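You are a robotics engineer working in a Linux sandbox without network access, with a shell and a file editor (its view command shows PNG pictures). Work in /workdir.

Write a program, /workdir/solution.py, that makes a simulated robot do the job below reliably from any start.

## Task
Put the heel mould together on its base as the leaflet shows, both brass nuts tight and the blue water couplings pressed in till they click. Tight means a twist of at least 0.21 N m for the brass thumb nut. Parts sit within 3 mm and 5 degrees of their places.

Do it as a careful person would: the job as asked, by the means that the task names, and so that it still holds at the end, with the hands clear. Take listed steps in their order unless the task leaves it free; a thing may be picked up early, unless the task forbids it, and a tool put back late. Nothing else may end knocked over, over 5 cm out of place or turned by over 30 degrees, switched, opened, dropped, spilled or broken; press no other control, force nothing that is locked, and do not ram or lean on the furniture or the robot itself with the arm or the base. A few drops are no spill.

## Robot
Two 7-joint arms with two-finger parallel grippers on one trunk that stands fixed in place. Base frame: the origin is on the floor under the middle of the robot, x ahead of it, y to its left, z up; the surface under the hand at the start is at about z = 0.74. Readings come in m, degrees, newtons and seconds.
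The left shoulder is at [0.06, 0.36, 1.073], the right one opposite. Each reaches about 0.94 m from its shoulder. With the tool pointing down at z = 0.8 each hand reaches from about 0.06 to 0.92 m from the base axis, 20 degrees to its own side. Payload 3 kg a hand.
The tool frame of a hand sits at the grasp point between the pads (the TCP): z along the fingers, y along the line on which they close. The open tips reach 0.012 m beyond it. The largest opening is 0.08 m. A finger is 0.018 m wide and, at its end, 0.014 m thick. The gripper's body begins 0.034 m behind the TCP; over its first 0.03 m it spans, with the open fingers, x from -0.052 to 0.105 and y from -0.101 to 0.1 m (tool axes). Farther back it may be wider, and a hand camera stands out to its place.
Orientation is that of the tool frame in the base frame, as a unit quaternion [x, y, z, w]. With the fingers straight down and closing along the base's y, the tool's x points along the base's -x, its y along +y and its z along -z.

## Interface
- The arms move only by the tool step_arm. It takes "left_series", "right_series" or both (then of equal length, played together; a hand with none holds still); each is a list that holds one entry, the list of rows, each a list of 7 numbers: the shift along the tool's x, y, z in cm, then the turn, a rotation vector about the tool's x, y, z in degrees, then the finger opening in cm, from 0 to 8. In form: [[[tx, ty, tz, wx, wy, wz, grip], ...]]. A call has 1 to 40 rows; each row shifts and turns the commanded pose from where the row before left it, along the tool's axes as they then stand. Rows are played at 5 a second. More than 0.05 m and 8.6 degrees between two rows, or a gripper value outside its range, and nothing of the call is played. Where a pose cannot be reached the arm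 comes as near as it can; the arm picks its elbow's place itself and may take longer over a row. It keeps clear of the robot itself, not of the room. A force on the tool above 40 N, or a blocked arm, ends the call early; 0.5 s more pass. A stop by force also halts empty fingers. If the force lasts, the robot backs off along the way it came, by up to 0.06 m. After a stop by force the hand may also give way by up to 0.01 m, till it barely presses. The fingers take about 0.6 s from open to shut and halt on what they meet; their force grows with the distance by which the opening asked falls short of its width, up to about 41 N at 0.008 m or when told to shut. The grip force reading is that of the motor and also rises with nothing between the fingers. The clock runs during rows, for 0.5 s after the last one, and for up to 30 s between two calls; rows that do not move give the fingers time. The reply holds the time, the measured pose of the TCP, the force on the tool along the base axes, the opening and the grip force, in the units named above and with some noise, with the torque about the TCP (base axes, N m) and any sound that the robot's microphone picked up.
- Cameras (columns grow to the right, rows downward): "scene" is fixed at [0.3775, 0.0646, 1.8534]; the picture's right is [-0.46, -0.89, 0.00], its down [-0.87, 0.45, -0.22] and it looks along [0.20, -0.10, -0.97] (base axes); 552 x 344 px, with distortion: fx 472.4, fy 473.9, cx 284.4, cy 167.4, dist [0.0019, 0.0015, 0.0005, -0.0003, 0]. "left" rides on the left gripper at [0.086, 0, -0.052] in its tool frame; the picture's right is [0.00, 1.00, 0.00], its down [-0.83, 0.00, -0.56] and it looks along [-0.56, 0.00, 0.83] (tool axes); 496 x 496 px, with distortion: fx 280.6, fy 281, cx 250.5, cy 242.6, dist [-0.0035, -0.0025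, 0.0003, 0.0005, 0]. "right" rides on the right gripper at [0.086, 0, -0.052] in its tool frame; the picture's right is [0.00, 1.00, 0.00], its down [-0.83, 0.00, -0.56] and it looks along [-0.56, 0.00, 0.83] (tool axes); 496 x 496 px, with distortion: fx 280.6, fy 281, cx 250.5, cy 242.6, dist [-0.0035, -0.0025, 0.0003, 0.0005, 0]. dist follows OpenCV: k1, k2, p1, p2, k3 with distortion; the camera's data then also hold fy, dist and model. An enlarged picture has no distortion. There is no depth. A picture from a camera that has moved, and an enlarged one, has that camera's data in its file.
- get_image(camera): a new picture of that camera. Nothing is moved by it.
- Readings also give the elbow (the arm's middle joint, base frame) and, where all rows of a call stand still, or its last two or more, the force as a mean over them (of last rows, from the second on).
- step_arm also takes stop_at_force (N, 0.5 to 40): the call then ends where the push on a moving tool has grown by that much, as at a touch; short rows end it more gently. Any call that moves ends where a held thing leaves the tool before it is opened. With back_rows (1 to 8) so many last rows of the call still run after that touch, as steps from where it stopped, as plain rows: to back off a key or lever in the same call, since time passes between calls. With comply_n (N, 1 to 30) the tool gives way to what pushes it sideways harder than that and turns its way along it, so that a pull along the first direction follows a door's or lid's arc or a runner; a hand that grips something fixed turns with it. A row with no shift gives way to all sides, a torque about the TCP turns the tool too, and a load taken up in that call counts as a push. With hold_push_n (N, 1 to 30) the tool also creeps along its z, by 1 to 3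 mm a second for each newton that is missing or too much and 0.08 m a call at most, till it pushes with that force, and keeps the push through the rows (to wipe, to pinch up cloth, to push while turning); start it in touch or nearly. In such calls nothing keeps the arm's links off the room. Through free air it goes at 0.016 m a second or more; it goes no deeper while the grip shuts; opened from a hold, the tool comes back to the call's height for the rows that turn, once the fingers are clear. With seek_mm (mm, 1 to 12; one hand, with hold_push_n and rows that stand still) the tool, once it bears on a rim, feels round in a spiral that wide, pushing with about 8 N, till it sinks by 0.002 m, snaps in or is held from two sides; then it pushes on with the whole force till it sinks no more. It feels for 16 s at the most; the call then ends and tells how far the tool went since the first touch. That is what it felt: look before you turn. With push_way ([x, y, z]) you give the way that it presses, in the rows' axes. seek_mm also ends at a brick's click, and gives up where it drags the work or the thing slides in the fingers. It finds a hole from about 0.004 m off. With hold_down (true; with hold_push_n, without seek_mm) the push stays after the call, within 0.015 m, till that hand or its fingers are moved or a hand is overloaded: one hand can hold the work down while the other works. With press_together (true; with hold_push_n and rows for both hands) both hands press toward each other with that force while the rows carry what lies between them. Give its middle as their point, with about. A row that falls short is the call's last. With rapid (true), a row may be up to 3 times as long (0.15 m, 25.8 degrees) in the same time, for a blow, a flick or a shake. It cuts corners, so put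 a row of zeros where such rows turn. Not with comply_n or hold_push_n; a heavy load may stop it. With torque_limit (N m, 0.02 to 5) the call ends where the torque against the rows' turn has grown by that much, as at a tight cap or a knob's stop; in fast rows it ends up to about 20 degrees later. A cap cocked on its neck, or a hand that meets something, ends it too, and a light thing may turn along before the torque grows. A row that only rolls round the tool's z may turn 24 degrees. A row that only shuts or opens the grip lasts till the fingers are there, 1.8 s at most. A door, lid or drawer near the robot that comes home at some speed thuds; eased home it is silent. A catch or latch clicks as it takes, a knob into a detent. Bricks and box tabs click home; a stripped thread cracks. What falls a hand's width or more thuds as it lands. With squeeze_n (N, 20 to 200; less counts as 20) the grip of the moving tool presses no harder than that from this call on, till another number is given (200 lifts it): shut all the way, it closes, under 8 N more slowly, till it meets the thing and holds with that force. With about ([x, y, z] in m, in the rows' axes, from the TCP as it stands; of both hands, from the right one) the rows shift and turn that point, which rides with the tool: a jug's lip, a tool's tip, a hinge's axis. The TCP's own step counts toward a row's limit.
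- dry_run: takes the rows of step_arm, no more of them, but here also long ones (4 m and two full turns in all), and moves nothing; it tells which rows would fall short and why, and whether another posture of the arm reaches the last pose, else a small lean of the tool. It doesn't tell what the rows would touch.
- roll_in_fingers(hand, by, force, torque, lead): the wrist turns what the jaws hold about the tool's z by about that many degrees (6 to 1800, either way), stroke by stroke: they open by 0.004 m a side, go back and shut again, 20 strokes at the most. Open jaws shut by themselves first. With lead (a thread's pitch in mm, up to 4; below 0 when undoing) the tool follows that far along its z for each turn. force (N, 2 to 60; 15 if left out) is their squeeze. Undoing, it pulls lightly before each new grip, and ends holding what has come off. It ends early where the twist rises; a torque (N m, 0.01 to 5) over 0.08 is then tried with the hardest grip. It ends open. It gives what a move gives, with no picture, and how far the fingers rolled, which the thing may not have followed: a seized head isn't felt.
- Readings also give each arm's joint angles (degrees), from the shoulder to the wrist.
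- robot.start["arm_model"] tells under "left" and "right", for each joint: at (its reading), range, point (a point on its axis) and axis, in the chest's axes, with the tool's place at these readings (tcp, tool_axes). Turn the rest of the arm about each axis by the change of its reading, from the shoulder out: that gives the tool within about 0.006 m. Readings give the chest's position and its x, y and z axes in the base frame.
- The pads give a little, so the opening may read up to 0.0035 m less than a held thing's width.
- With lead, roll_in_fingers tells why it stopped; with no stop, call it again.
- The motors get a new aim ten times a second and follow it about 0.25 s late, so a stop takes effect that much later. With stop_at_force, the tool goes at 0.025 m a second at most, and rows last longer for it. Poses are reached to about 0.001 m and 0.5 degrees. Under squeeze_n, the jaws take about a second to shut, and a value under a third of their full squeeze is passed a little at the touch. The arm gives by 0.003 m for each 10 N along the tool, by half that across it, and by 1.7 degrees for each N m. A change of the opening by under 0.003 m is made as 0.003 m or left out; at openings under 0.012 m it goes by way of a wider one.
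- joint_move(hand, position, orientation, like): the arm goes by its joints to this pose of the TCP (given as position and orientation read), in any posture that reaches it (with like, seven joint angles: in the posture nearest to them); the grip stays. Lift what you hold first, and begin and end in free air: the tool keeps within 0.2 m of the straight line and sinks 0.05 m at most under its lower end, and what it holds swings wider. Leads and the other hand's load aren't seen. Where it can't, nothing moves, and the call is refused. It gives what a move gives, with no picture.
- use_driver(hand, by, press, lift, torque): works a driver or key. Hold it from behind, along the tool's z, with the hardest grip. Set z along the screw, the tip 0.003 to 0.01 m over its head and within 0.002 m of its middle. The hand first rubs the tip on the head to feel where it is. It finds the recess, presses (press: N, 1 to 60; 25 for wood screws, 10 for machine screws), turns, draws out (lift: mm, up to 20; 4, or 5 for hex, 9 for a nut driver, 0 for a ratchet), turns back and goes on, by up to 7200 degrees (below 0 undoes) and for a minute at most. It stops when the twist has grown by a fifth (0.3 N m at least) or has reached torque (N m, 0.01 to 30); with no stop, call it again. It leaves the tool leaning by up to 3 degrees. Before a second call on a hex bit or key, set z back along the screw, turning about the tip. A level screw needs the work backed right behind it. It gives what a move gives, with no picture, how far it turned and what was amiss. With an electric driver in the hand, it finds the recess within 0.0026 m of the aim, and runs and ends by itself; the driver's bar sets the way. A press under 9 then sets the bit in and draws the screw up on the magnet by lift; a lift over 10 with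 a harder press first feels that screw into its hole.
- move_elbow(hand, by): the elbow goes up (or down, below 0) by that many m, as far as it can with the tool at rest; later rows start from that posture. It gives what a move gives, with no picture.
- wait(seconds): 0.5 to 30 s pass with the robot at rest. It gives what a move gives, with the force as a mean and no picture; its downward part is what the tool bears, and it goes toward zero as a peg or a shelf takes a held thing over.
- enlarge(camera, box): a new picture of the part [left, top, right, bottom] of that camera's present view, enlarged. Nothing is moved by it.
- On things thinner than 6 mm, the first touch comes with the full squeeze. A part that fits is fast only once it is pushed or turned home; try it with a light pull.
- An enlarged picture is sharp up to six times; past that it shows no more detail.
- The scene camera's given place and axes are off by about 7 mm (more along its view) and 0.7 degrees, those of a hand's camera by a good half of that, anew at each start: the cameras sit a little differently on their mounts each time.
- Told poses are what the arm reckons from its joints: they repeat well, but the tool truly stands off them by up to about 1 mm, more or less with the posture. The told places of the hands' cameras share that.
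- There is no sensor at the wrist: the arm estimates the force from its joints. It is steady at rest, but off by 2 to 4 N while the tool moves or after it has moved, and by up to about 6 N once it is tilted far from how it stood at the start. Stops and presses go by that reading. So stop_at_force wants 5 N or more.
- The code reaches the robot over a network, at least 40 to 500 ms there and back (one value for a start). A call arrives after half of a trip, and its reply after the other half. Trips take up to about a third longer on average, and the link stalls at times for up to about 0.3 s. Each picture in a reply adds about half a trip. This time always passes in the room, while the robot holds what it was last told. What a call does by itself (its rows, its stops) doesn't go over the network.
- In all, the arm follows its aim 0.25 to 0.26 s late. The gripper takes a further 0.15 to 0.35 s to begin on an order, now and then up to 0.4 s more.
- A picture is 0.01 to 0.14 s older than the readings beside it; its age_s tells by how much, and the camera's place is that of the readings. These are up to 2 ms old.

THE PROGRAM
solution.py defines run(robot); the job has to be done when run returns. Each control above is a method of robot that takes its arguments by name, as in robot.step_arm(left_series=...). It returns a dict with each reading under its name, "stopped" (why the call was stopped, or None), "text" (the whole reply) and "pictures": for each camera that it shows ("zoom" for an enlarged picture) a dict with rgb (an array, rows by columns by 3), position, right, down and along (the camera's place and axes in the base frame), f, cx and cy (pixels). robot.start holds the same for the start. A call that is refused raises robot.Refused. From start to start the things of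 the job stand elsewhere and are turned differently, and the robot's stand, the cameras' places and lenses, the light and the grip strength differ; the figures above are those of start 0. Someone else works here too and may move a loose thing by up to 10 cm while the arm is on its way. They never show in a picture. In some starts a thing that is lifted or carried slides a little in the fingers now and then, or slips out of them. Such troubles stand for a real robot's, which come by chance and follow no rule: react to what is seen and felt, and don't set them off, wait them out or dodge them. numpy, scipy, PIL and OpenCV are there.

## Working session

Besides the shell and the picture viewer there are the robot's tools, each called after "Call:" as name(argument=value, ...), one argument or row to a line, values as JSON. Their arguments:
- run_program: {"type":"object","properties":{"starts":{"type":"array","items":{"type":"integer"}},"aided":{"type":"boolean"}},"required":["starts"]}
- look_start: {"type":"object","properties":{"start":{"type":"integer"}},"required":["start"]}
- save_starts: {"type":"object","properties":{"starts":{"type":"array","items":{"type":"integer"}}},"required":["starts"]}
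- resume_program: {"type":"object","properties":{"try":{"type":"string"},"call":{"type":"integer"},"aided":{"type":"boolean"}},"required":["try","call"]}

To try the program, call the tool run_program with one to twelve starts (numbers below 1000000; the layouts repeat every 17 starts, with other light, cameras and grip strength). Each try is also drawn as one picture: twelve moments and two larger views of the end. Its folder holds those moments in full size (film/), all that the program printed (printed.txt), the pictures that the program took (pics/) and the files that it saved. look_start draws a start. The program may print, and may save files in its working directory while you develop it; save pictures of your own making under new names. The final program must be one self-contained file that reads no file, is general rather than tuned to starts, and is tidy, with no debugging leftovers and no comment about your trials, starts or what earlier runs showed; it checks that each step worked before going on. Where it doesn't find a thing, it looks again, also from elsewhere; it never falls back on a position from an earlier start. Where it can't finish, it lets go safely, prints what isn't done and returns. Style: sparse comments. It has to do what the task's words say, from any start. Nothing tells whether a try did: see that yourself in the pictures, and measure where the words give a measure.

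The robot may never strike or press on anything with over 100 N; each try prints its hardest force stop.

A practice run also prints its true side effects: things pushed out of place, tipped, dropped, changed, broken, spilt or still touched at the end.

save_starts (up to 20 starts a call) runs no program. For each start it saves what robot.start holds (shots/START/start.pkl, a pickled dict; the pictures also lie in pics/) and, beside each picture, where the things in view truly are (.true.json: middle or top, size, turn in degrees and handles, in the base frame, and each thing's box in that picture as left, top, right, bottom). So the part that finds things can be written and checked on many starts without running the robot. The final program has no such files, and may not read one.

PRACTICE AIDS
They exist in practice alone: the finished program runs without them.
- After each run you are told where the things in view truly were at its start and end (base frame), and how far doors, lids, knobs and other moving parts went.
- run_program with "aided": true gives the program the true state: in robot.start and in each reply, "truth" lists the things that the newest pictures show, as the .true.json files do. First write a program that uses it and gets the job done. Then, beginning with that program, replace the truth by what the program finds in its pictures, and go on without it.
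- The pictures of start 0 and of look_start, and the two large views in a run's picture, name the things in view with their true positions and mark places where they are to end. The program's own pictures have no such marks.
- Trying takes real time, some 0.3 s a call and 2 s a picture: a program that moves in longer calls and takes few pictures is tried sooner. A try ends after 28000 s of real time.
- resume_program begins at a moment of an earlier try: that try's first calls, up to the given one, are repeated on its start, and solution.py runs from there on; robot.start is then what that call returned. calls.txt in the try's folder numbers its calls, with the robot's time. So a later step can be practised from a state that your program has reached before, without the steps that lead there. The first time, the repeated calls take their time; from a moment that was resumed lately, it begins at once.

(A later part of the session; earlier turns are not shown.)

```bash
cd /workdir; ls; wc -l src/*
```

```text
S17
all.sh
build.sh
dev.py
e1.py
e2.py
e3.py
e30.py
e4.py
e5.py
e6.py
e7.py
e8.py
ed.py
g1.py
lg.sh
lib0.py
m1.py
m2.pkl
m2.py
m3.py
m4.py
m5.py
m6.py
meas.py
mk.sh
mont.py
mv.sh
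off.py
ortho.py
par.sh
pics
res.sh
rot.py
runs
shots
sim.py
sm.sh
solution.py
src
src_v5
start0
t1.py
t10.py
t11.py
t2.py
t3.py
t4.py
t5.py
t6.py
t7.py
t8.py
t9.py
tmp.pkl
v
   232 src/a_geom.py
    47 src/a_note.py
   116 src/b_parts.py
   177 src/c_arm.py
   270 src/d_sight.py
   317 src/e_bench.py
   284 src/f_plan.py
   364 src/g_work.py
   233 src/h_job.py
  2040 total
```

```bash
cd /workdir; cat src/a_geom.py src/a_note.py src/b_parts.py src/c_arm.py
```

```text
"""Assembles the two-cavity heel mould. Parts are found by fitting edge models to the hand cameras' pictures."""
import collections
import contextlib
import functools
import itertools

import cv2
import numpy as np
from scipy.optimize import least_squares
from scipy.spatial import ConvexHull
from scipy.spatial.transform import Rotation

MM = 1e-3
X, Y, Z = np.eye(3)
MAT, GREY, DARK, BRASS, COPPER, BLUE, WOOD = range(7)


def unit(v):
    v = np.asarray(v, float)
    return v / np.maximum(np.linalg.norm(v, axis=-1, keepdims=True), 1e-12)


def turn(axis, degrees):
    return Rotation.from_rotvec(unit(axis) * np.radians(degrees)).as_matrix()


def rotvec(R):
    return Rotation.from_matrix(R).as_rotvec()


def angle(a, b):
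    return float(np.degrees(np.arccos(np.clip(unit(a) @ unit(b), -1, 1))))


def heading(v):
    return float(np.degrees(np.arctan2(v[1], v[0])))


def level(degrees):
    return np.array([np.cos(np.radians(degrees)), np.sin(np.radians(degrees)), 0.0])


def wrap(degrees):
    return (degrees + 180) % 360 - 180


def grid(*ticks):
    return np.stack(np.meshgrid(*ticks, indexing='ij'), -1).reshape(-1, len(ticks)).astype(float)


def corners(lo, hi):
    return grid(*zip(lo, hi))


def circle(r, z, at, n):
    t = np.arange(n) * 2 * np.pi / n
    return np.c_[at[0] + r * np.cos(t), at[1] + r * np.sin(t), 0 * t + z]


def ramp(x, zero, one):
    return np.clip((x - zero) / (one - zero), 0, 1)


def swing(a, b):
    """The shortest rotation that takes direction a to b."""
    axis = np.cross(a, b)
    if np.linalg.norm(axis) < 1e-9:
        axis = np.cross(a, X if abs(unit(a)[0]) < 0.9 else Y)
    return turn(axis, angle(a, b))


class Pose:
    def __init__(self, R=None, p=(0, 0, 0)):
        self.R = np.eye(3) if R is None else np.asarray(R, float)
        self.p = np.array(p, float)

    def __matmul__(self, other):
        return Pose(self.R @ other.R, self.R @ other.p + self.p)

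    def __call__(self, points):
        return np.asarray(points, float) @ self.R.T + self.p

    def inv(self):
        return Pose(self.R.T, -self.R.T @ self.p)

    def local(self, points):
        return (np.asarray(points, float) - self.p) @ self.R

    def shifted(self, d):
        return Pose(self.R, self.p + d)

    def turned(self, R, pivot):
        return Pose(R @ self.R, pivot + R @ (self.p - pivot))

    def twisted(self, twist, pivot):
        return self.turned(Rotation.from_rotvec(twist[3:]).as_matrix(), pivot).shifted(twist[:3])


class Shape:
    """Solids, surface points and visible edges of a thing; given in mm, kept in m."""

    def __init__(self, name='', pitch=2.5):
        self.name, self.pitch = name, pitch
        self.boxes, self.lathes, self.bores, self.tubes, self.pieces = [], [], [], [], []
        self.points, self.tangents, self.skin, self.normals = np.zeros((4, 0, 3))
        self.stuff = np.zeros(0, int)

    def spread(self, length, least=2):
        n = max(least, int(round(length / self.pitch)))
        return (np.arange(n) + 0.5) / n

    def edge(self, points, tangents):
        self.points = np.vstack([self.points, points * MM])
        self.tangents = np.vstack([self.tangents, np.broadcast_to(tangents, points.shape)])
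        return self

    def line(self, a, b):
        d = np.subtract(b, a)
        return self.edge(a + np.outer(self.spread(np.linalg.norm(d)), d), unit(d))

    def ring(self, r, z, at=(0, 0), arc=(0, 360)):
        t = np.radians(arc[0] + self.spread(r * np.radians(arc[1] - arc[0]), 10) * (arc[1] - arc[0]))
        return self.edge(np.c_[at[0] + r * np.cos(t), at[1] + r * np.sin(t), 0 * t + z], np.c_[-np.sin(t), np.cos(t), 0 * t])

    def frame(self, x, y, z):
        for s in (-1, 1):
            self.line((-x, s * y, z), (x, s * y, z)).line((s * x, -y, z), (s * x, y, z))
        return self

    def posts(self, x, y, z0, z1):
        for s, t in itertools.product((-1, 1), repeat=2):
            self.line((s * x, t * y, z0), (s * x, t * y, z1))
        return self

    def coat(self, points, normals, stuff):
        self.skin = np.vstack([self.skin, points * MM])
        self.normals = np.vstack([self.normals, np.broadcast_to(normals, points.shape)])
        self.stuff = np.r_[self.stuff, np.full(len(points), stuff)]
        return self

    def box(self, a, b, stuff=GREY):
        lo, hi = np.minimum(a, b), np.maximum(a, b)
        self.boxes.append((lo * MM, hi * MM))
        self.pieces.append(corners(lo, hi) * MM)
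        for axis, (end, sign) in itertools.product(range(3), ((lo, -1), (hi, 1))):
            ticks = [[end[i]] if i == axis else lo[i] + self.spread(hi[i] - lo[i]) * (hi[i] - lo[i]) for i in range(3)]
            self.coat(grid(*ticks), sign * np.eye(3)[axis], stuff)
        return self

    def lathe(self, profile, stuff, at=(0, 0), rings=(), tubes=()):
        """A turned body from (radius, height) pairs; rings and tubes index its visible rims and flanks."""
        r, z = np.array(profile, float).T
        self.lathes.append((np.array(at) * MM, r * MM, z * MM))
        self.pieces.append(np.vstack([circle(a * 1.01, b, at, 16) for a, b in profile]) * MM)
        closed = np.vstack([(0, z[0]), profile, (0, z[-1])])
        for a, b in zip(closed, closed[1:]):
            out, up = unit((b[1] - a[1], a[0] - b[0]))
            for radius, height in a + np.outer(self.spread(np.linalg.norm(b - a), 1), b - a):
                n = 4 * len(self.spread(radius * np.pi / 2))
                self.coat(circle(radius, height, at, n), circle(out, up, (0, 0), n), stuff)
        for i in rings:
            self.ring(r[i], z[i], at)
        self.tubes += [(np.array(at) * MM, r[i] * MM, (z[i] + self.spread(z[i + 1] - z[i]) * (z[i + 1] - z[i])) * MM)
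                       for i in tubes]
        return self

    def bore(self, profile, at=(0, 0)):
        r, z = np.array(profile, float).T
        self.bores.append((np.array(at) * MM, r * MM, z * MM))
        return self

    def done(self, rests=(0,), period=0):
        """rests: the tilts in which it can lie; period: the turn about z that leaves it unchanged, 0 if any does."""
        outer = self.inside(self.skin - 0.2 * MM * self.normals) & ~self.inside(self.skin + 0.2 * MM * self.normals)
        order = np.random.default_rng(0).permutation(np.flatnonzero(outer))
        self.skin, self.normals, self.stuff = self.skin[order], self.normals[order], self.stuff[order]
        self.hull = np.vstack(self.pieces)
        self.middle = (self.hull.min(0) + self.hull.max(0)) / 2
        self.radius = np.linalg.norm(self.hull - self.middle, axis=1).max()
        self.rests = [turn(Y, rest) if np.isscalar(rest) else rest for rest in rests]
        self.tilts = ([turn(axis, degrees) @ rest for rest in self.rests for axis in (X, Y) for degrees in (-36, -22, -10, 10, 22, 36)]
                      if period else [turn(Y, degrees) for degrees in np.arange(10, 175, np.degrees(8 * MM / self.radius))])
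        self.period, self.play = period, (10 if period else 5) * MM
        bulk = self.middle + grid(*[np.linspace(-0.48, 0.48, 20)] * 3) * np.ptp(self.hull, axis=0)
        self.centre = bulk[self.inside(bulk)].mean(0) * (period == 360, 0, 1)
        return self

    def inside(self, p, skin=0.0):
        def within(at, r, z, s):
            near = (p[..., 2] > z[0] + s) & (p[..., 2] < z[-1] - s) & (np.abs(p[..., 1] - at[1]) < r.max() - s)
            q = p[near]
            near[near] = np.hypot(q[:, 0] - at[0], q[:, 1] - at[1]) < np.interp(q[:, 2], z, r) - s
            return near
        hit = np.zeros(p.shape[:-1], bool)
        for lo, hi in self.boxes:
            hit |= ((p > lo + skin) & (p < hi - skin)).all(-1)
        for body in self.lathes:
            hit |= within(*body, skin)
        for body in self.bores:
            hit &= ~within(*body, -skin)
        return hit

    def outline(self, eye):
        """Edge points and their tangents, with the flanks of round bodies as seen from the eye."""
        points, tangents = [self.points], [self.tangents]
        for at, r, z in self.tubes:
            d = eye[:2] - at
            if np.linalg.norm(d) > 2 * r:
                for a in np.arctan2(d[1], d[0]) + np.array([-1, 1]) * np.arccos(r / np.linalg.norm(d)):
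                    points.append(np.c_[0 * z + at[0] + r * np.cos(a), 0 * z + at[1] + r * np.sin(a), z])
                    tangents.append(np.outer(0 * z + 1, Z))
        return np.vstack(points), np.vstack(tangents)

    def resting(self, R, spot, floor):
        """The pose with this attitude, the middle over the spot and the lowest point on the floor."""
        middle = R @ self.middle
        return Pose(R, (spot[0] - middle[0], spot[1] - middle[1], floor - (self.hull @ R[2]).min()))

    def copies(self, pose):
        """The poses in which it looks the same."""
        return [pose @ Pose(turn(Z, degrees)) for degrees in range(0, 360, self.period or 15)]

    def nearest(self, pose, like):
        """Of those, the one closest to another."""
        if not self.period:
            return Pose(swing(like.R[:, 2], pose.R[:, 2]) @ like.R, pose.p)
        return max(self.copies(pose), key=lambda copy: np.trace(copy.R.T @ like.R))

    def apart(self, a, b):
        """How far two poses differ, in mm and degrees."""
        a = self.nearest(a, b)
        return np.linalg.norm(a(self.middle) - b(self.middle)) / MM, np.degrees(np.linalg.norm(rotvec(a.R @ b.R.T)))


import pickle, time
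import builtins, os
def print(*words,file=None,**kw):
    if file or os.getcwd()=='/workdir': return builtins.print(*words,file=file,**kw)
    with open('log.txt','a') as f: builtins.print(*words,file=f,**kw)
    if words and str(words[0]).startswith(('Giving','Not done','The mould')): builtins.print(*words,**kw)
def note(*words):
    print(*[np.round(w, 2) if isinstance(w, (float, np.floating)) else w for w in words])
CAP=[2800]; CALLS=[0]; SHOTS=[0]; T0=time.time()
def note_view(arm):
    with open('views.txt','a') as f: print(arm.side,arm.width,arm.state['clock'],file=f)
def note_arm(arm):
    arm.posture(*stacked([arm.pose]))
    with open('arm.txt','a') as f: builtins.print(arm.side,*arm.pose.p.round(3),*rotvec(arm.pose.R).round(3),*np.round(np.ravel(arm.dbg),3),*arm.read('joint angles'),*arm.read('elbow'),file=f)
def desc(T):
    yaw=heading(T.R[:,1])-90; return f'yaw {wrap(yaw):.0f} lean {np.degrees(np.arcsin(T.R[2,0])):.0f} z {(T.p[2]-TABLE)*1e3:.1f}'
def rgb_of(view): return np.clip(np.exp(view.log/View.LOG)-14,0,255)
def shot(view,things,name):
    im=cv2.resize((255*(rgb_of(view)/255.)**0.75).astype(np.uint8),None,fx=2,fy=2)
    for sh,T in things:
        for s in sights(sh,T,[view],Relief.BARE):
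            P=T(s.points); t=s.tangents@T.R.T*sh.pitch*MM*.3
            for a,b in zip(view.pixel(P-t),view.pixel(P+t)):
                cv2.line(im,tuple((((a+.5)*2-.5)*16).astype(int).tolist()),tuple((((b+.5)*2-.5)*16).astype(int).tolist()),(255,0,0),1,cv2.LINE_AA,4)
    SHOTS[0]+=1; cv2.imwrite(f's{SHOTS[0]:03d}_{name}.jpg',im[::-1,::-1,::-1]); print(f'  s{SHOTS[0]:03d}',end='')
def checkpoint(job):
    SLOTS=[s for step in STEPS for s in step]; W=job.bench; st=job.arms[0].state
    name=f"ck_{st['clock']:.1f}.pkl"
    pickle.dump(dict(things=[(t.shape.name,t.pose.R,t.pose.p,SLOTS.index(t.slot) if t.slot else None,{k:v for k,v in t.__dict__.items() if k not in ('shape','pose','slot')}) for t in W.things],
        clutter=(W.clutter[::2,::2]/MM).round().astype(np.uint8),top=np.packbits(W.top),leads=W.leads,
        arms=[(a.mount.R,a.mount.p,a.lens.R,a.lens.p,a.grip,a.aim.R,a.aim.p,a.cast) for a in job.arms],
        state={k:v for k,v in st.items() if k!='pictures'},pictures={k:{q:(w if q!='rgb' else w.shape) for q,w in v.items()} for k,v in st['pictures'].items()}),open(name,'wb'))
    print('CK',name,'real',round(time.time()-T0))
    if st['clock']>CAP[0]: raise SystemExit('dev time cap')
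def restore(robot,path):
    c=pickle.load(open('/workdir/runs/'+path,'rb')); SLOTS=[s for step in STEPS for s in step]
    SH={s.name:s for s in (BASE,PLATE,CAVITY,PIN,LOCK,SEAT,PILLAR,NUT,SPRUE,COUPLING,RACK,LEAFLET)}
    class R: pass
    r=R(); r.start=dict(c['state'],pictures={k:dict(v,rgb=np.zeros(v['rgb'],np.uint8)) for k,v in c['pictures'].items()}); job=Job(r); W=job.bench
    for a,(mR,mp,lR,lp,g,aR,ap,*cast) in zip(job.arms,c['arms']): a.cast=cast[0] if cast else (0,0); a.robot,a.mount,a.lens,a.grip,a.aim=robot,Pose(mR,mp),Pose(lR,lp),g,Pose(aR,ap)
    for n,Rm,p,s,more in c['things']:
        t=W.add(SH[n],Pose(Rm,p)); t.slot=SLOTS[s] if s is not None else None; t.__dict__.update(more)
    W.base=W.things[0]; W.leads=c['leads']; W.top=np.unpackbits(c['top'])[:W.top.size].reshape(W.top.shape)
    W.clutter=cv2.resize(c['clutter'].astype(np.float32)*MM,Relief.SIZE[::-1],interpolation=cv2.INTER_NEAREST)
    return job


TABLE = 0.74
HOLE_Y, PORT_Y, BUSH_Y, STUD_Y = 32.4, 64, 96, 128
PLATE_Z = 83.6
SIDES = (turn(Y, 90), turn(Y, -90), turn(X, 90), turn(X, -90))


def make_base():
    s = Shape('base', 4).box((-45, -150, 0), (45, 150, 20), DARK).frame(45, 150, 20).box((-28, -3, 20), (28, 3, 32.4), DARK)
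    for k in (-1, 1):
        s.box((k * 27.4, -82, 20), (k * 35.4, 82, 32.4), DARK).box((-28, k * 76, 20), (28, k * 82, 32.4), DARK)
        for x, z in ((27.4, 20), (28.9, 32.4), (33.9, 32.4)):
            s.line((k * x, -72, z), (k * x, 72, z))
        s.ring(8.25, 20, (0, k * HOLE_Y)).bore([(8.25, 6), (8.25, 20.5)], (0, k * HOLE_Y))
        s.lathe([(12, 20), (12, 32.5)], BRASS, (0, k * BUSH_Y), (1,), (0,)).ring(8.05, 32.5, (0, k * BUSH_Y))
        s.bore([(7.2, 6), (7.2, 31.2), (8.2, 32.8)], (0, k * BUSH_Y))
        s.lathe([(9, 20), (9, PLATE_Z)], GREY, (0, k * STUD_Y), (1,), (0,))
        s.lathe([(4, PLATE_Z), (4, 110), (3, 111.6)], GREY, (0, k * STUD_Y), (2,), (0,))
        s.ring(4.9, 21.2, (-33, k * 138)).ring(4.9, 21.2, (33, k * 138))
    return s.done(period=180)


def make_plate():
    s = Shape('cover plate', 4).box((-26, -143, 0), (26, 143, 12)).frame(26, 143, 12).frame(26, 143, 0)
    for k in (-1, 1):
        for y, r in ((HOLE_Y, 5.75), (BUSH_Y, 7.3), (STUD_Y, 4.7)):
            s.ring(r, 12, (0, k * y)).bore([(r, -1), (r, 13)], (0, k * y))
        s.lathe([(8.8, 12), (8.8, 16)], BLUE, (0, k * PORT_Y), (0, 1)).ring(4.8, 16, (0, k * PORT_Y))
        s.bore([(4.05, -1), (4.05, 15), (4.9, 16.3)], (0, k * PORT_Y))
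    return s.done(period=180)


def make_cavity():
    """The open face is toward +x."""
    s = Shape('cavity block').box((-14.5, -27, 0), (14.5, 27, 52)).posts(14.5, 27, 0, 52)
    s.bore([(8.5, -1), (8.5, 10), (5, 11), (6, 20), (21.5, 46), (21.5, 53)], (14.5, 0))
    for z, r, depth in ((0, 8.5, 10), (52, 21.5, 46)):
        s.line((-14.5, -27, z), (-14.5, 27, z)).ring(r, z, (14.5, 0), (90, 270))
        for k in (-1, 1):
            s.line((-14.5, k * 27, z), (14.5, k * 27, z)).line((14.5, k * 27, z), (14.5, k * r, z))
            s.line((14.5, k * r, z), (14.5, k * r, depth))
    return s.done((0, 180, *SIDES), 360)


def make_leaflet():
    """The foot edge lies along y; the sheet leans back toward +x."""
    s, up = Shape('leaflet', 8), turn(Y, -58) @ X
    s.line((0, -210, 2), (0, 210, 2)).coat(np.array([up * t + Y * y for t, y in grid((4, 12), range(-205, 206, 10))]), Z, GREY)
    for k in (-1, 1):
        s.line(k * 210 * Y, k * 210 * Y + 150 * up)
    for t in range(0, 310, 3):
        s.boxes.append((np.array([t * up[0], -211, 0]) * MM, np.array([(t + 3) * up[0] + 1, 211, (t + 3) * up[2]]) * MM))
    s.pieces = [corners(*box) for box in s.boxes] + [corners((0.16, -0.211, 0), (0.2, 0.211, 0.26))]
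    s.hull, s.middle, s.radius, s.boxes = np.vstack(s.pieces), np.zeros(3), 0.25, []
    return s


BASE, PLATE, CAVITY, LEAFLET = make_base(), make_plate(), make_cavity(), make_leaflet()
RACK = (Shape('rack', 4).box((-22, -82, 0), (22, 82, 26), WOOD).frame(22, 82, 26).frame(22, 82, 0)
        .bore([(7.6, 4), (7.6, 27)], (0, -60)).bore([(7.6, 4), (7.6, 27)], (0, 60)).bore([(6, 4), (6, 27)]).done(period=180))
PIN = (Shape('core pin', 2).lathe([(7, 0), (7.9, 1.5), (7.9, 23.6), (7, 24.6)], DARK, rings=(1, 2, 3), tubes=(1,))
       .lathe([(1.8, 24.6), (1.8, 35), (1, 36)], GREY, tubes=(0,)).done((0, 90)))
LOCK = (Shape('locking block').box((-7, -27, 4), (7, 27, 41.5), BRASS).frame(7, 27, 4).frame(7, 27, 41.5).posts(7, 27, 4, 41.5)
        .box((-5, -25, 0), (5, 25, 4), BRASS).frame(5, 25, 0).box((-6.5, -26.5, 41.5), (6.5, 26.5, 42), BRASS).frame(6.5, 26.5, 42)
        .done((0, 180, SIDES[0], SIDES[2]), 180))
SEAT = (Shape('seat core').lathe([(19, 0), (21, 2), (21, 5.4)], DARK, rings=(0,))
        .lathe([(24, 5.4), (24, 15.5), (23.1, 16.5)], DARK, rings=(0, 1, 2), tubes=(0,))
        .ring(7.5, 16.5).ring(6.5, 0).bore([(6.5, -1), (6.5, 15.5), (7.7, 16.8)]).done((0, 180, 90)))
PILLAR = Shape('guide pillar').lathe([(5, 0), (7, 3), (7, 93), (5, 96)], GREY, rings=(0, 3), tubes=(1,)).done((90, 0))
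NUT = (Shape('thumb nut', 2).lathe([(8.8, 0), (8.8, 7.8)], BRASS, rings=(0,), tubes=(0,))
       .lathe([(15.2, 7.8), (15.2, 17.8), (14, 19)], BRASS, rings=(0, 1, 2), tubes=(0,))
       .ring(5.1, 19).ring(5.1, 0).bore([(5.1, -1), (5.1, 20)]).done((0, 180, 90, 50.5)))
SPRUE = (Shape('sprue bush', 2).lathe([(4, 0), (5.15, 2), (5.15, 20.2)], COPPER, rings=(0,), tubes=(1,))
         .lathe([(11, 20.2), (11, 32.2), (10, 33.4)], COPPER, rings=(0, 1, 2), tubes=(0,))
         .ring(2.9, 33.4).bore([(2.9, 25), (2.9, 34)]).done((0, 180, 90, 72)))
COUPLING = (Shape('water coupling', 2).lathe([(2.9, 0), (3.85, 1.4), (3.85, 11)], BRASS, rings=(0, 2), tubes=(1,))
            .lathe([(8.5, 11), (8.5, 27.1), (6.8, 29)], BLUE, rings=(0, 1, 2), tubes=(0,))
            .lathe([(4.4, 29), (4.4, 33.5), (3.4, 35)], BRASS, rings=(0, 2), tubes=(0,)).done((90, 0, 180)))


def hand_pieces(opening):
    """Convex pieces of the gripper in its own frame: four of the fingers, then body, sensor box, camera and wrist."""
    w, pieces = opening / MM / 2, []
    for k in (-1, 1):
        knuckle = corners((-9.3, k * (w + 6), -6), (9.3, k * (w + 14.5), -5))
        pieces.append(np.vstack([knuckle, corners((-8.8, k * w, -5.5), (8.8, k * (w + 13), 12))]))
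        pieces.append(np.vstack([knuckle, corners((-10.5, k * (w + 11), -35), (10.5, k * (w + 26.5), -24))]))
    pieces += [corners((-22, -104, -100), (22, 104, -32.5)), corners((-54, -19.5, -85), (-20, 19.5, -42.5)),
               corners((-13, -13, -27), (13, 13, -1)) @ turn(Y, -34.2).T + (86, 0, -52),
               np.vstack([corners((80, -7, -77), (84, 7, -64)), corners((20, -7, -102), (24, 7, -89))]),
               corners((-35, -112, -140), (35, 112, -100)),
               np.vstack([circle(52, z, (0, 0), 12) for z in (-102, -260)])]
    return [piece * MM for piece in pieces]


class Slot:
    """A part's place on its host. entry: the height over it from which the part is guided;
    aside: how far outward it comes down; shorts: the heights over it at which it may be let go;
    tight: the height below which it has to be pressed or screwed."""

    def __init__(self, shape, host, y, z, entry, yaw=0, aside=0, shorts=(0,), tight=0):
        self.shape, self.host, self.entry, self.shorts, self.tight = shape, host, entry * MM, shorts, tight * MM
        self.local, self.aside = Pose(turn(Z, np.sign(y) * yaw), (0, y * MM, z * MM)), np.sign(y) * aside * MM * Y
        self.name = shape.name if y == 0 else f'{shape.name} at {y:+.0f} mm'


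def pair(shape, host, y, *sizes, **more):
    return [Slot(shape, host, k * y, *sizes, **more) for k in (1, -1)]


STEPS = [pair(PIN, BASE, HOLE_Y, 6, 14, shorts=(0, 3, 6)),
         pair(CAVITY, BASE, HOLE_Y - 14.5, 20, 22, 90), pair(CAVITY, BASE, HOLE_Y + 14.5, 20, 52, -90, 2),
         pair(LOCK, BASE, 68.8, 20, 52, 90, 2), pair(SEAT, BASE, HOLE_Y, 66.6, 5.4),
         pair(PILLAR, BASE, BUSH_Y, 6, 26.5), [Slot(PLATE, BASE, 0, PLATE_Z, 28)], pair(NUT, PLATE, STUD_Y, 12, 16, tight=11.5),
         pair(SPRUE, PLATE, HOLE_Y, -8.2, 20.2, shorts=(0, 4, 8), tight=16.5), pair(COUPLING, PLATE, PORT_Y, 5, 11, shorts=(0, 4), tight=8)]


DOWN = np.diag([-1.0, 1.0, -1.0])
OPEN = 0.08


class Trouble(Exception):
    """A step did not go as planned."""


class Mishap(Trouble):
    """A part slipped or was moved, through no fault of the plan."""


class Halt(Exception):
    """The job cannot go on."""


def attitude(yaw, lean=0.0):
    """Fingers down, the camera toward the robot at yaw 0; a lean over 0 lifts the camera's side."""
    return turn(Z, yaw) @ turn(Y, lean) @ DOWN


class Arm:
    def __init__(self, robot, state, side):
        self.robot, self.state, self.side = robot, state, side
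        model = state['arm_model'][side]
        self.shoulder = np.add(state['chest position'], model['point'][0])
        sense = -np.sign(np.dot(model['axis'][6], model['tool_axes'][2]))
        self.rolls = np.sort(sense * np.array(model['range'][6]))
        self.grip, self.aim, self.snaps = OPEN, self.pose, 0
        picture = state['pictures'][side]
        camera = np.transpose([picture['right'], picture['down'], picture['along']])
        self.lens = self.pose.inv() @ Pose(Rotation.from_matrix(camera).as_matrix(), picture['position'])
        self.mount, self.cast = Pose(), colour_cast(picture['rgb'])

    def read(self, name):
        return np.array(self.state[f'{self.side}_{name}'], float)

    @property
    def pose(self):
        return Pose(Rotation.from_quat(self.read('orientation')).as_matrix(), self.read('position'))

    def call(self, control, **arguments):
        try:
            reply = getattr(self.robot, control)(**arguments)
        except self.robot.Refused as refusal:
            raise Trouble(f'the robot refused: {refusal}')
        self.state.update({k: v for k, v in reply.items() if k != 'pictures'})
        if 'heard' in reply['text']: note('  HEARD', self.heard, self.state['clock'])
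        self.snaps += any(sound in reply['text'] for sound in ('snap', 'click'))
        return reply

    def act(self, control, **arguments):
        """A control that moves the hand by itself."""
        reply = self.call(control, hand=self.side, **arguments)
        self.aim = self.pose
        return reply

    def split(self, pose):
        """The tool's tilt and its yaw, counted the way round that the last joint allows."""
        tilt = swing(-Z, pose.R[:, 2])
        middle = heading(pose.p - self.shoulder) + self.rolls.mean()
        return rotvec(tilt), middle + wrap(heading(-tilt.T @ pose.R[:, 0]) - middle)

    def posture(self, R, p):
        """For many tool poses: how awkward each is (inf if out of reach), and points in the wrist and forearm."""
        z = R[..., 2]
        wrist = flange = p - 0.207 * z - self.shoulder
        for _ in range(6):
            span = np.linalg.norm(wrist, axis=1, keepdims=True)
            out = wrist / span
            up = unit(Z - out * out[:, 2:])
            drop = np.arccos(np.clip((0.3928 ** 2 + span ** 2 - 0.3266 ** 2) / (2 * 0.3928 * span), -1, 1)) + np.radians(12.1)
            forearm = out * np.cos(drop) - up * np.sin(drop)
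            back = unit(z * (forearm * z).sum(1, keepdims=True) - forearm)
            wrist = 0.3 * wrist + 0.7 * (flange + 0.088 * back)
        span = np.linalg.norm(wrist, axis=1)
        bend = np.degrees(np.arccos(np.clip((forearm * z).sum(1), -1, 1)))
        roll = np.degrees(np.arctan2((R[..., 1] * back).sum(1), (R[..., 0] * back).sum(1)))
        roll = np.abs(wrap(roll - self.rolls.mean())) - np.ptp(self.rolls) / 2
        near = np.linalg.norm((p - self.shoulder)[:, :2], axis=1)
        cost = 1.5 * ramp(span, 0.68, 0.716) + ramp(span, 0.36, 0.27) + ramp(bend, 30, 12) + 1.5 * ramp(roll, -40, -12) + \
            ramp(near, 0.42, 0.3) + 2 * ramp(-p[:, 1] * np.sign(self.shoulder[1]), 0, 0.3)
        cost[(span > 0.716) | (span < 0.27) | (bend < 12) | (bend > 150) | (roll > -12) | (near < 0.3)] = np.inf
        self.dbg = span, bend, roll
        bulge = unit(np.cross(z, forearm)) * np.sign(self.shoulder[1])
        return cost, self.shoulder + np.stack([wrist - a * forearm + b * bulge for a in (0, 0.08, 0.16) for b in (0, 0.075)], 1)

    def between(self, a, b, step=0.04, bend=8.0):
        (tilt_a, yaw_a), (tilt_b, yaw_b) = self.split(a), self.split(b)
        tilting, yawing = np.degrees(np.linalg.norm(tilt_b - tilt_a)), abs(yaw_b - yaw_a)
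        turning = np.sqrt(tilting ** 2 + yawing ** 2 + tilting * yawing * max(map(np.linalg.norm, (tilt_a, tilt_b))))
        n = int(np.ceil(max(np.linalg.norm(b.p - a.p) / step, turning / bend, 1)))
        return [Pose(Rotation.from_rotvec(tilt_a + t * (tilt_b - tilt_a)).as_matrix() @ attitude(yaw_a + t * (yaw_b - yaw_a)),
                     a.p + t * (b.p - a.p)) for t in np.arange(1, n + 1) / n]

    def rows(self, stops, step=0.04, bend=8.0):
        rows, at = [], self.aim
        for stop in stops:
            for pose in self.between(at, stop, step, bend):
                move, at = at.inv() @ pose, pose
                rows.append([*(move.p * 100), *np.degrees(rotvec(move.R)), self.grip * 100])
        return np.array(rows).tolist()

    def play(self, rows, end, **options):
        """Rows start from the commanded pose, which is not told: it is reckoned, and drawn toward the readings."""
        for i in range(0, len(rows), 40):
            reply = self.call('step_arm', **{self.side + '_series': [rows[i:i + 40]]}, **options)
            if reply['stopped']:
                break
        miss = np.r_[self.pose.p - end.p, rotvec(self.pose.R @ end.R.T)]
        lost = reply['stopped'] or 'hold_push_n' in options or np.linalg.norm(miss[:3]) > 6 * MM
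        self.aim = self.pose if lost else end.twisted(0.25 * miss, end.p)
        return reply

    def look(self, point, span):
        """An enlarged picture about the point, that wide there."""
        picture = self.state['pictures'][self.side]
        q = (self.pose @ self.lens @ self.mount).local(point)
        size = np.array(picture['rgb'].shape[1::-1]) - 1
        half = np.clip(span / 2 * picture['f'] / q[2], size.min() / 12 + 1, size.min() / 2)
        middle = np.clip(np.array([picture['cx'], picture['cy']]) + picture['f'] * q[:2] / q[2], half, size - half)
        return self.view(*(middle - half), *(middle + half))

    def view(self, *box):
        note_view(self)
        return View(self.robot.enlarge(camera=self.side, box=[int(v) for v in box])['pictures']['zoom'], self)

    def aiming(self, point, distance, R):
        """The tool pose in which the camera looks straight at the point."""
        return Pose(R, point - R @ self.lens(distance * Z))

    def go(self, *stops, step=0.04, **options):
        return self.play(self.rows(stops, step), stops[-1], **options)

    def can(self, *stops):
        """Whether the robot says that it reaches all of these in turn."""
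        try:
            reply = self.robot.dry_run(**{self.side + '_series': [self.rows(stops, 0.25, 40)]})
        except self.robot.Refused as refusal:
            note('  dry refused', refusal)
            return False
        if 'fall short' in reply['text']:
            note('  dry', reply['text'][:200])
        return 'fall short' not in reply['text']

    def stay(self, n=2, **options):
        return self.go(*[self.aim] * n, **options)

    def open(self, width):
        self.grip = float(np.clip(width, 0, OPEN))
        self.stay(4)

    def press(self, force, rows=10, **options):
        """Pushes straight down, however the tool leans."""
        return self.stay(rows, hold_push_n=force, push_way=(-self.aim.R[2]).tolist(), **options)

    @property
    def heard(self):
        return ' | '.join(l for l in self.state['text'].split('\n') if not l.startswith(('left_', 'right_', 'chest', 'clock', 'stopped', 'left ', 'right ')))

    @property
    def width(self):
        return float(self.read('gripper_width'))

    @property
    def home(self):
        k = np.sign(self.shoulder[1])
        return Pose(attitude(k * 20), (0.45, k * 0.5, TABLE + 0.38))

    @property
    def is_home(self):
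        return np.linalg.norm(self.pose.p - self.home.p) < 0.02

    def effort(self, pose):
        return np.linalg.norm(pose.p - self.pose.p) + abs(self.split(pose)[1] - self.split(self.pose)[1]) / 300
```

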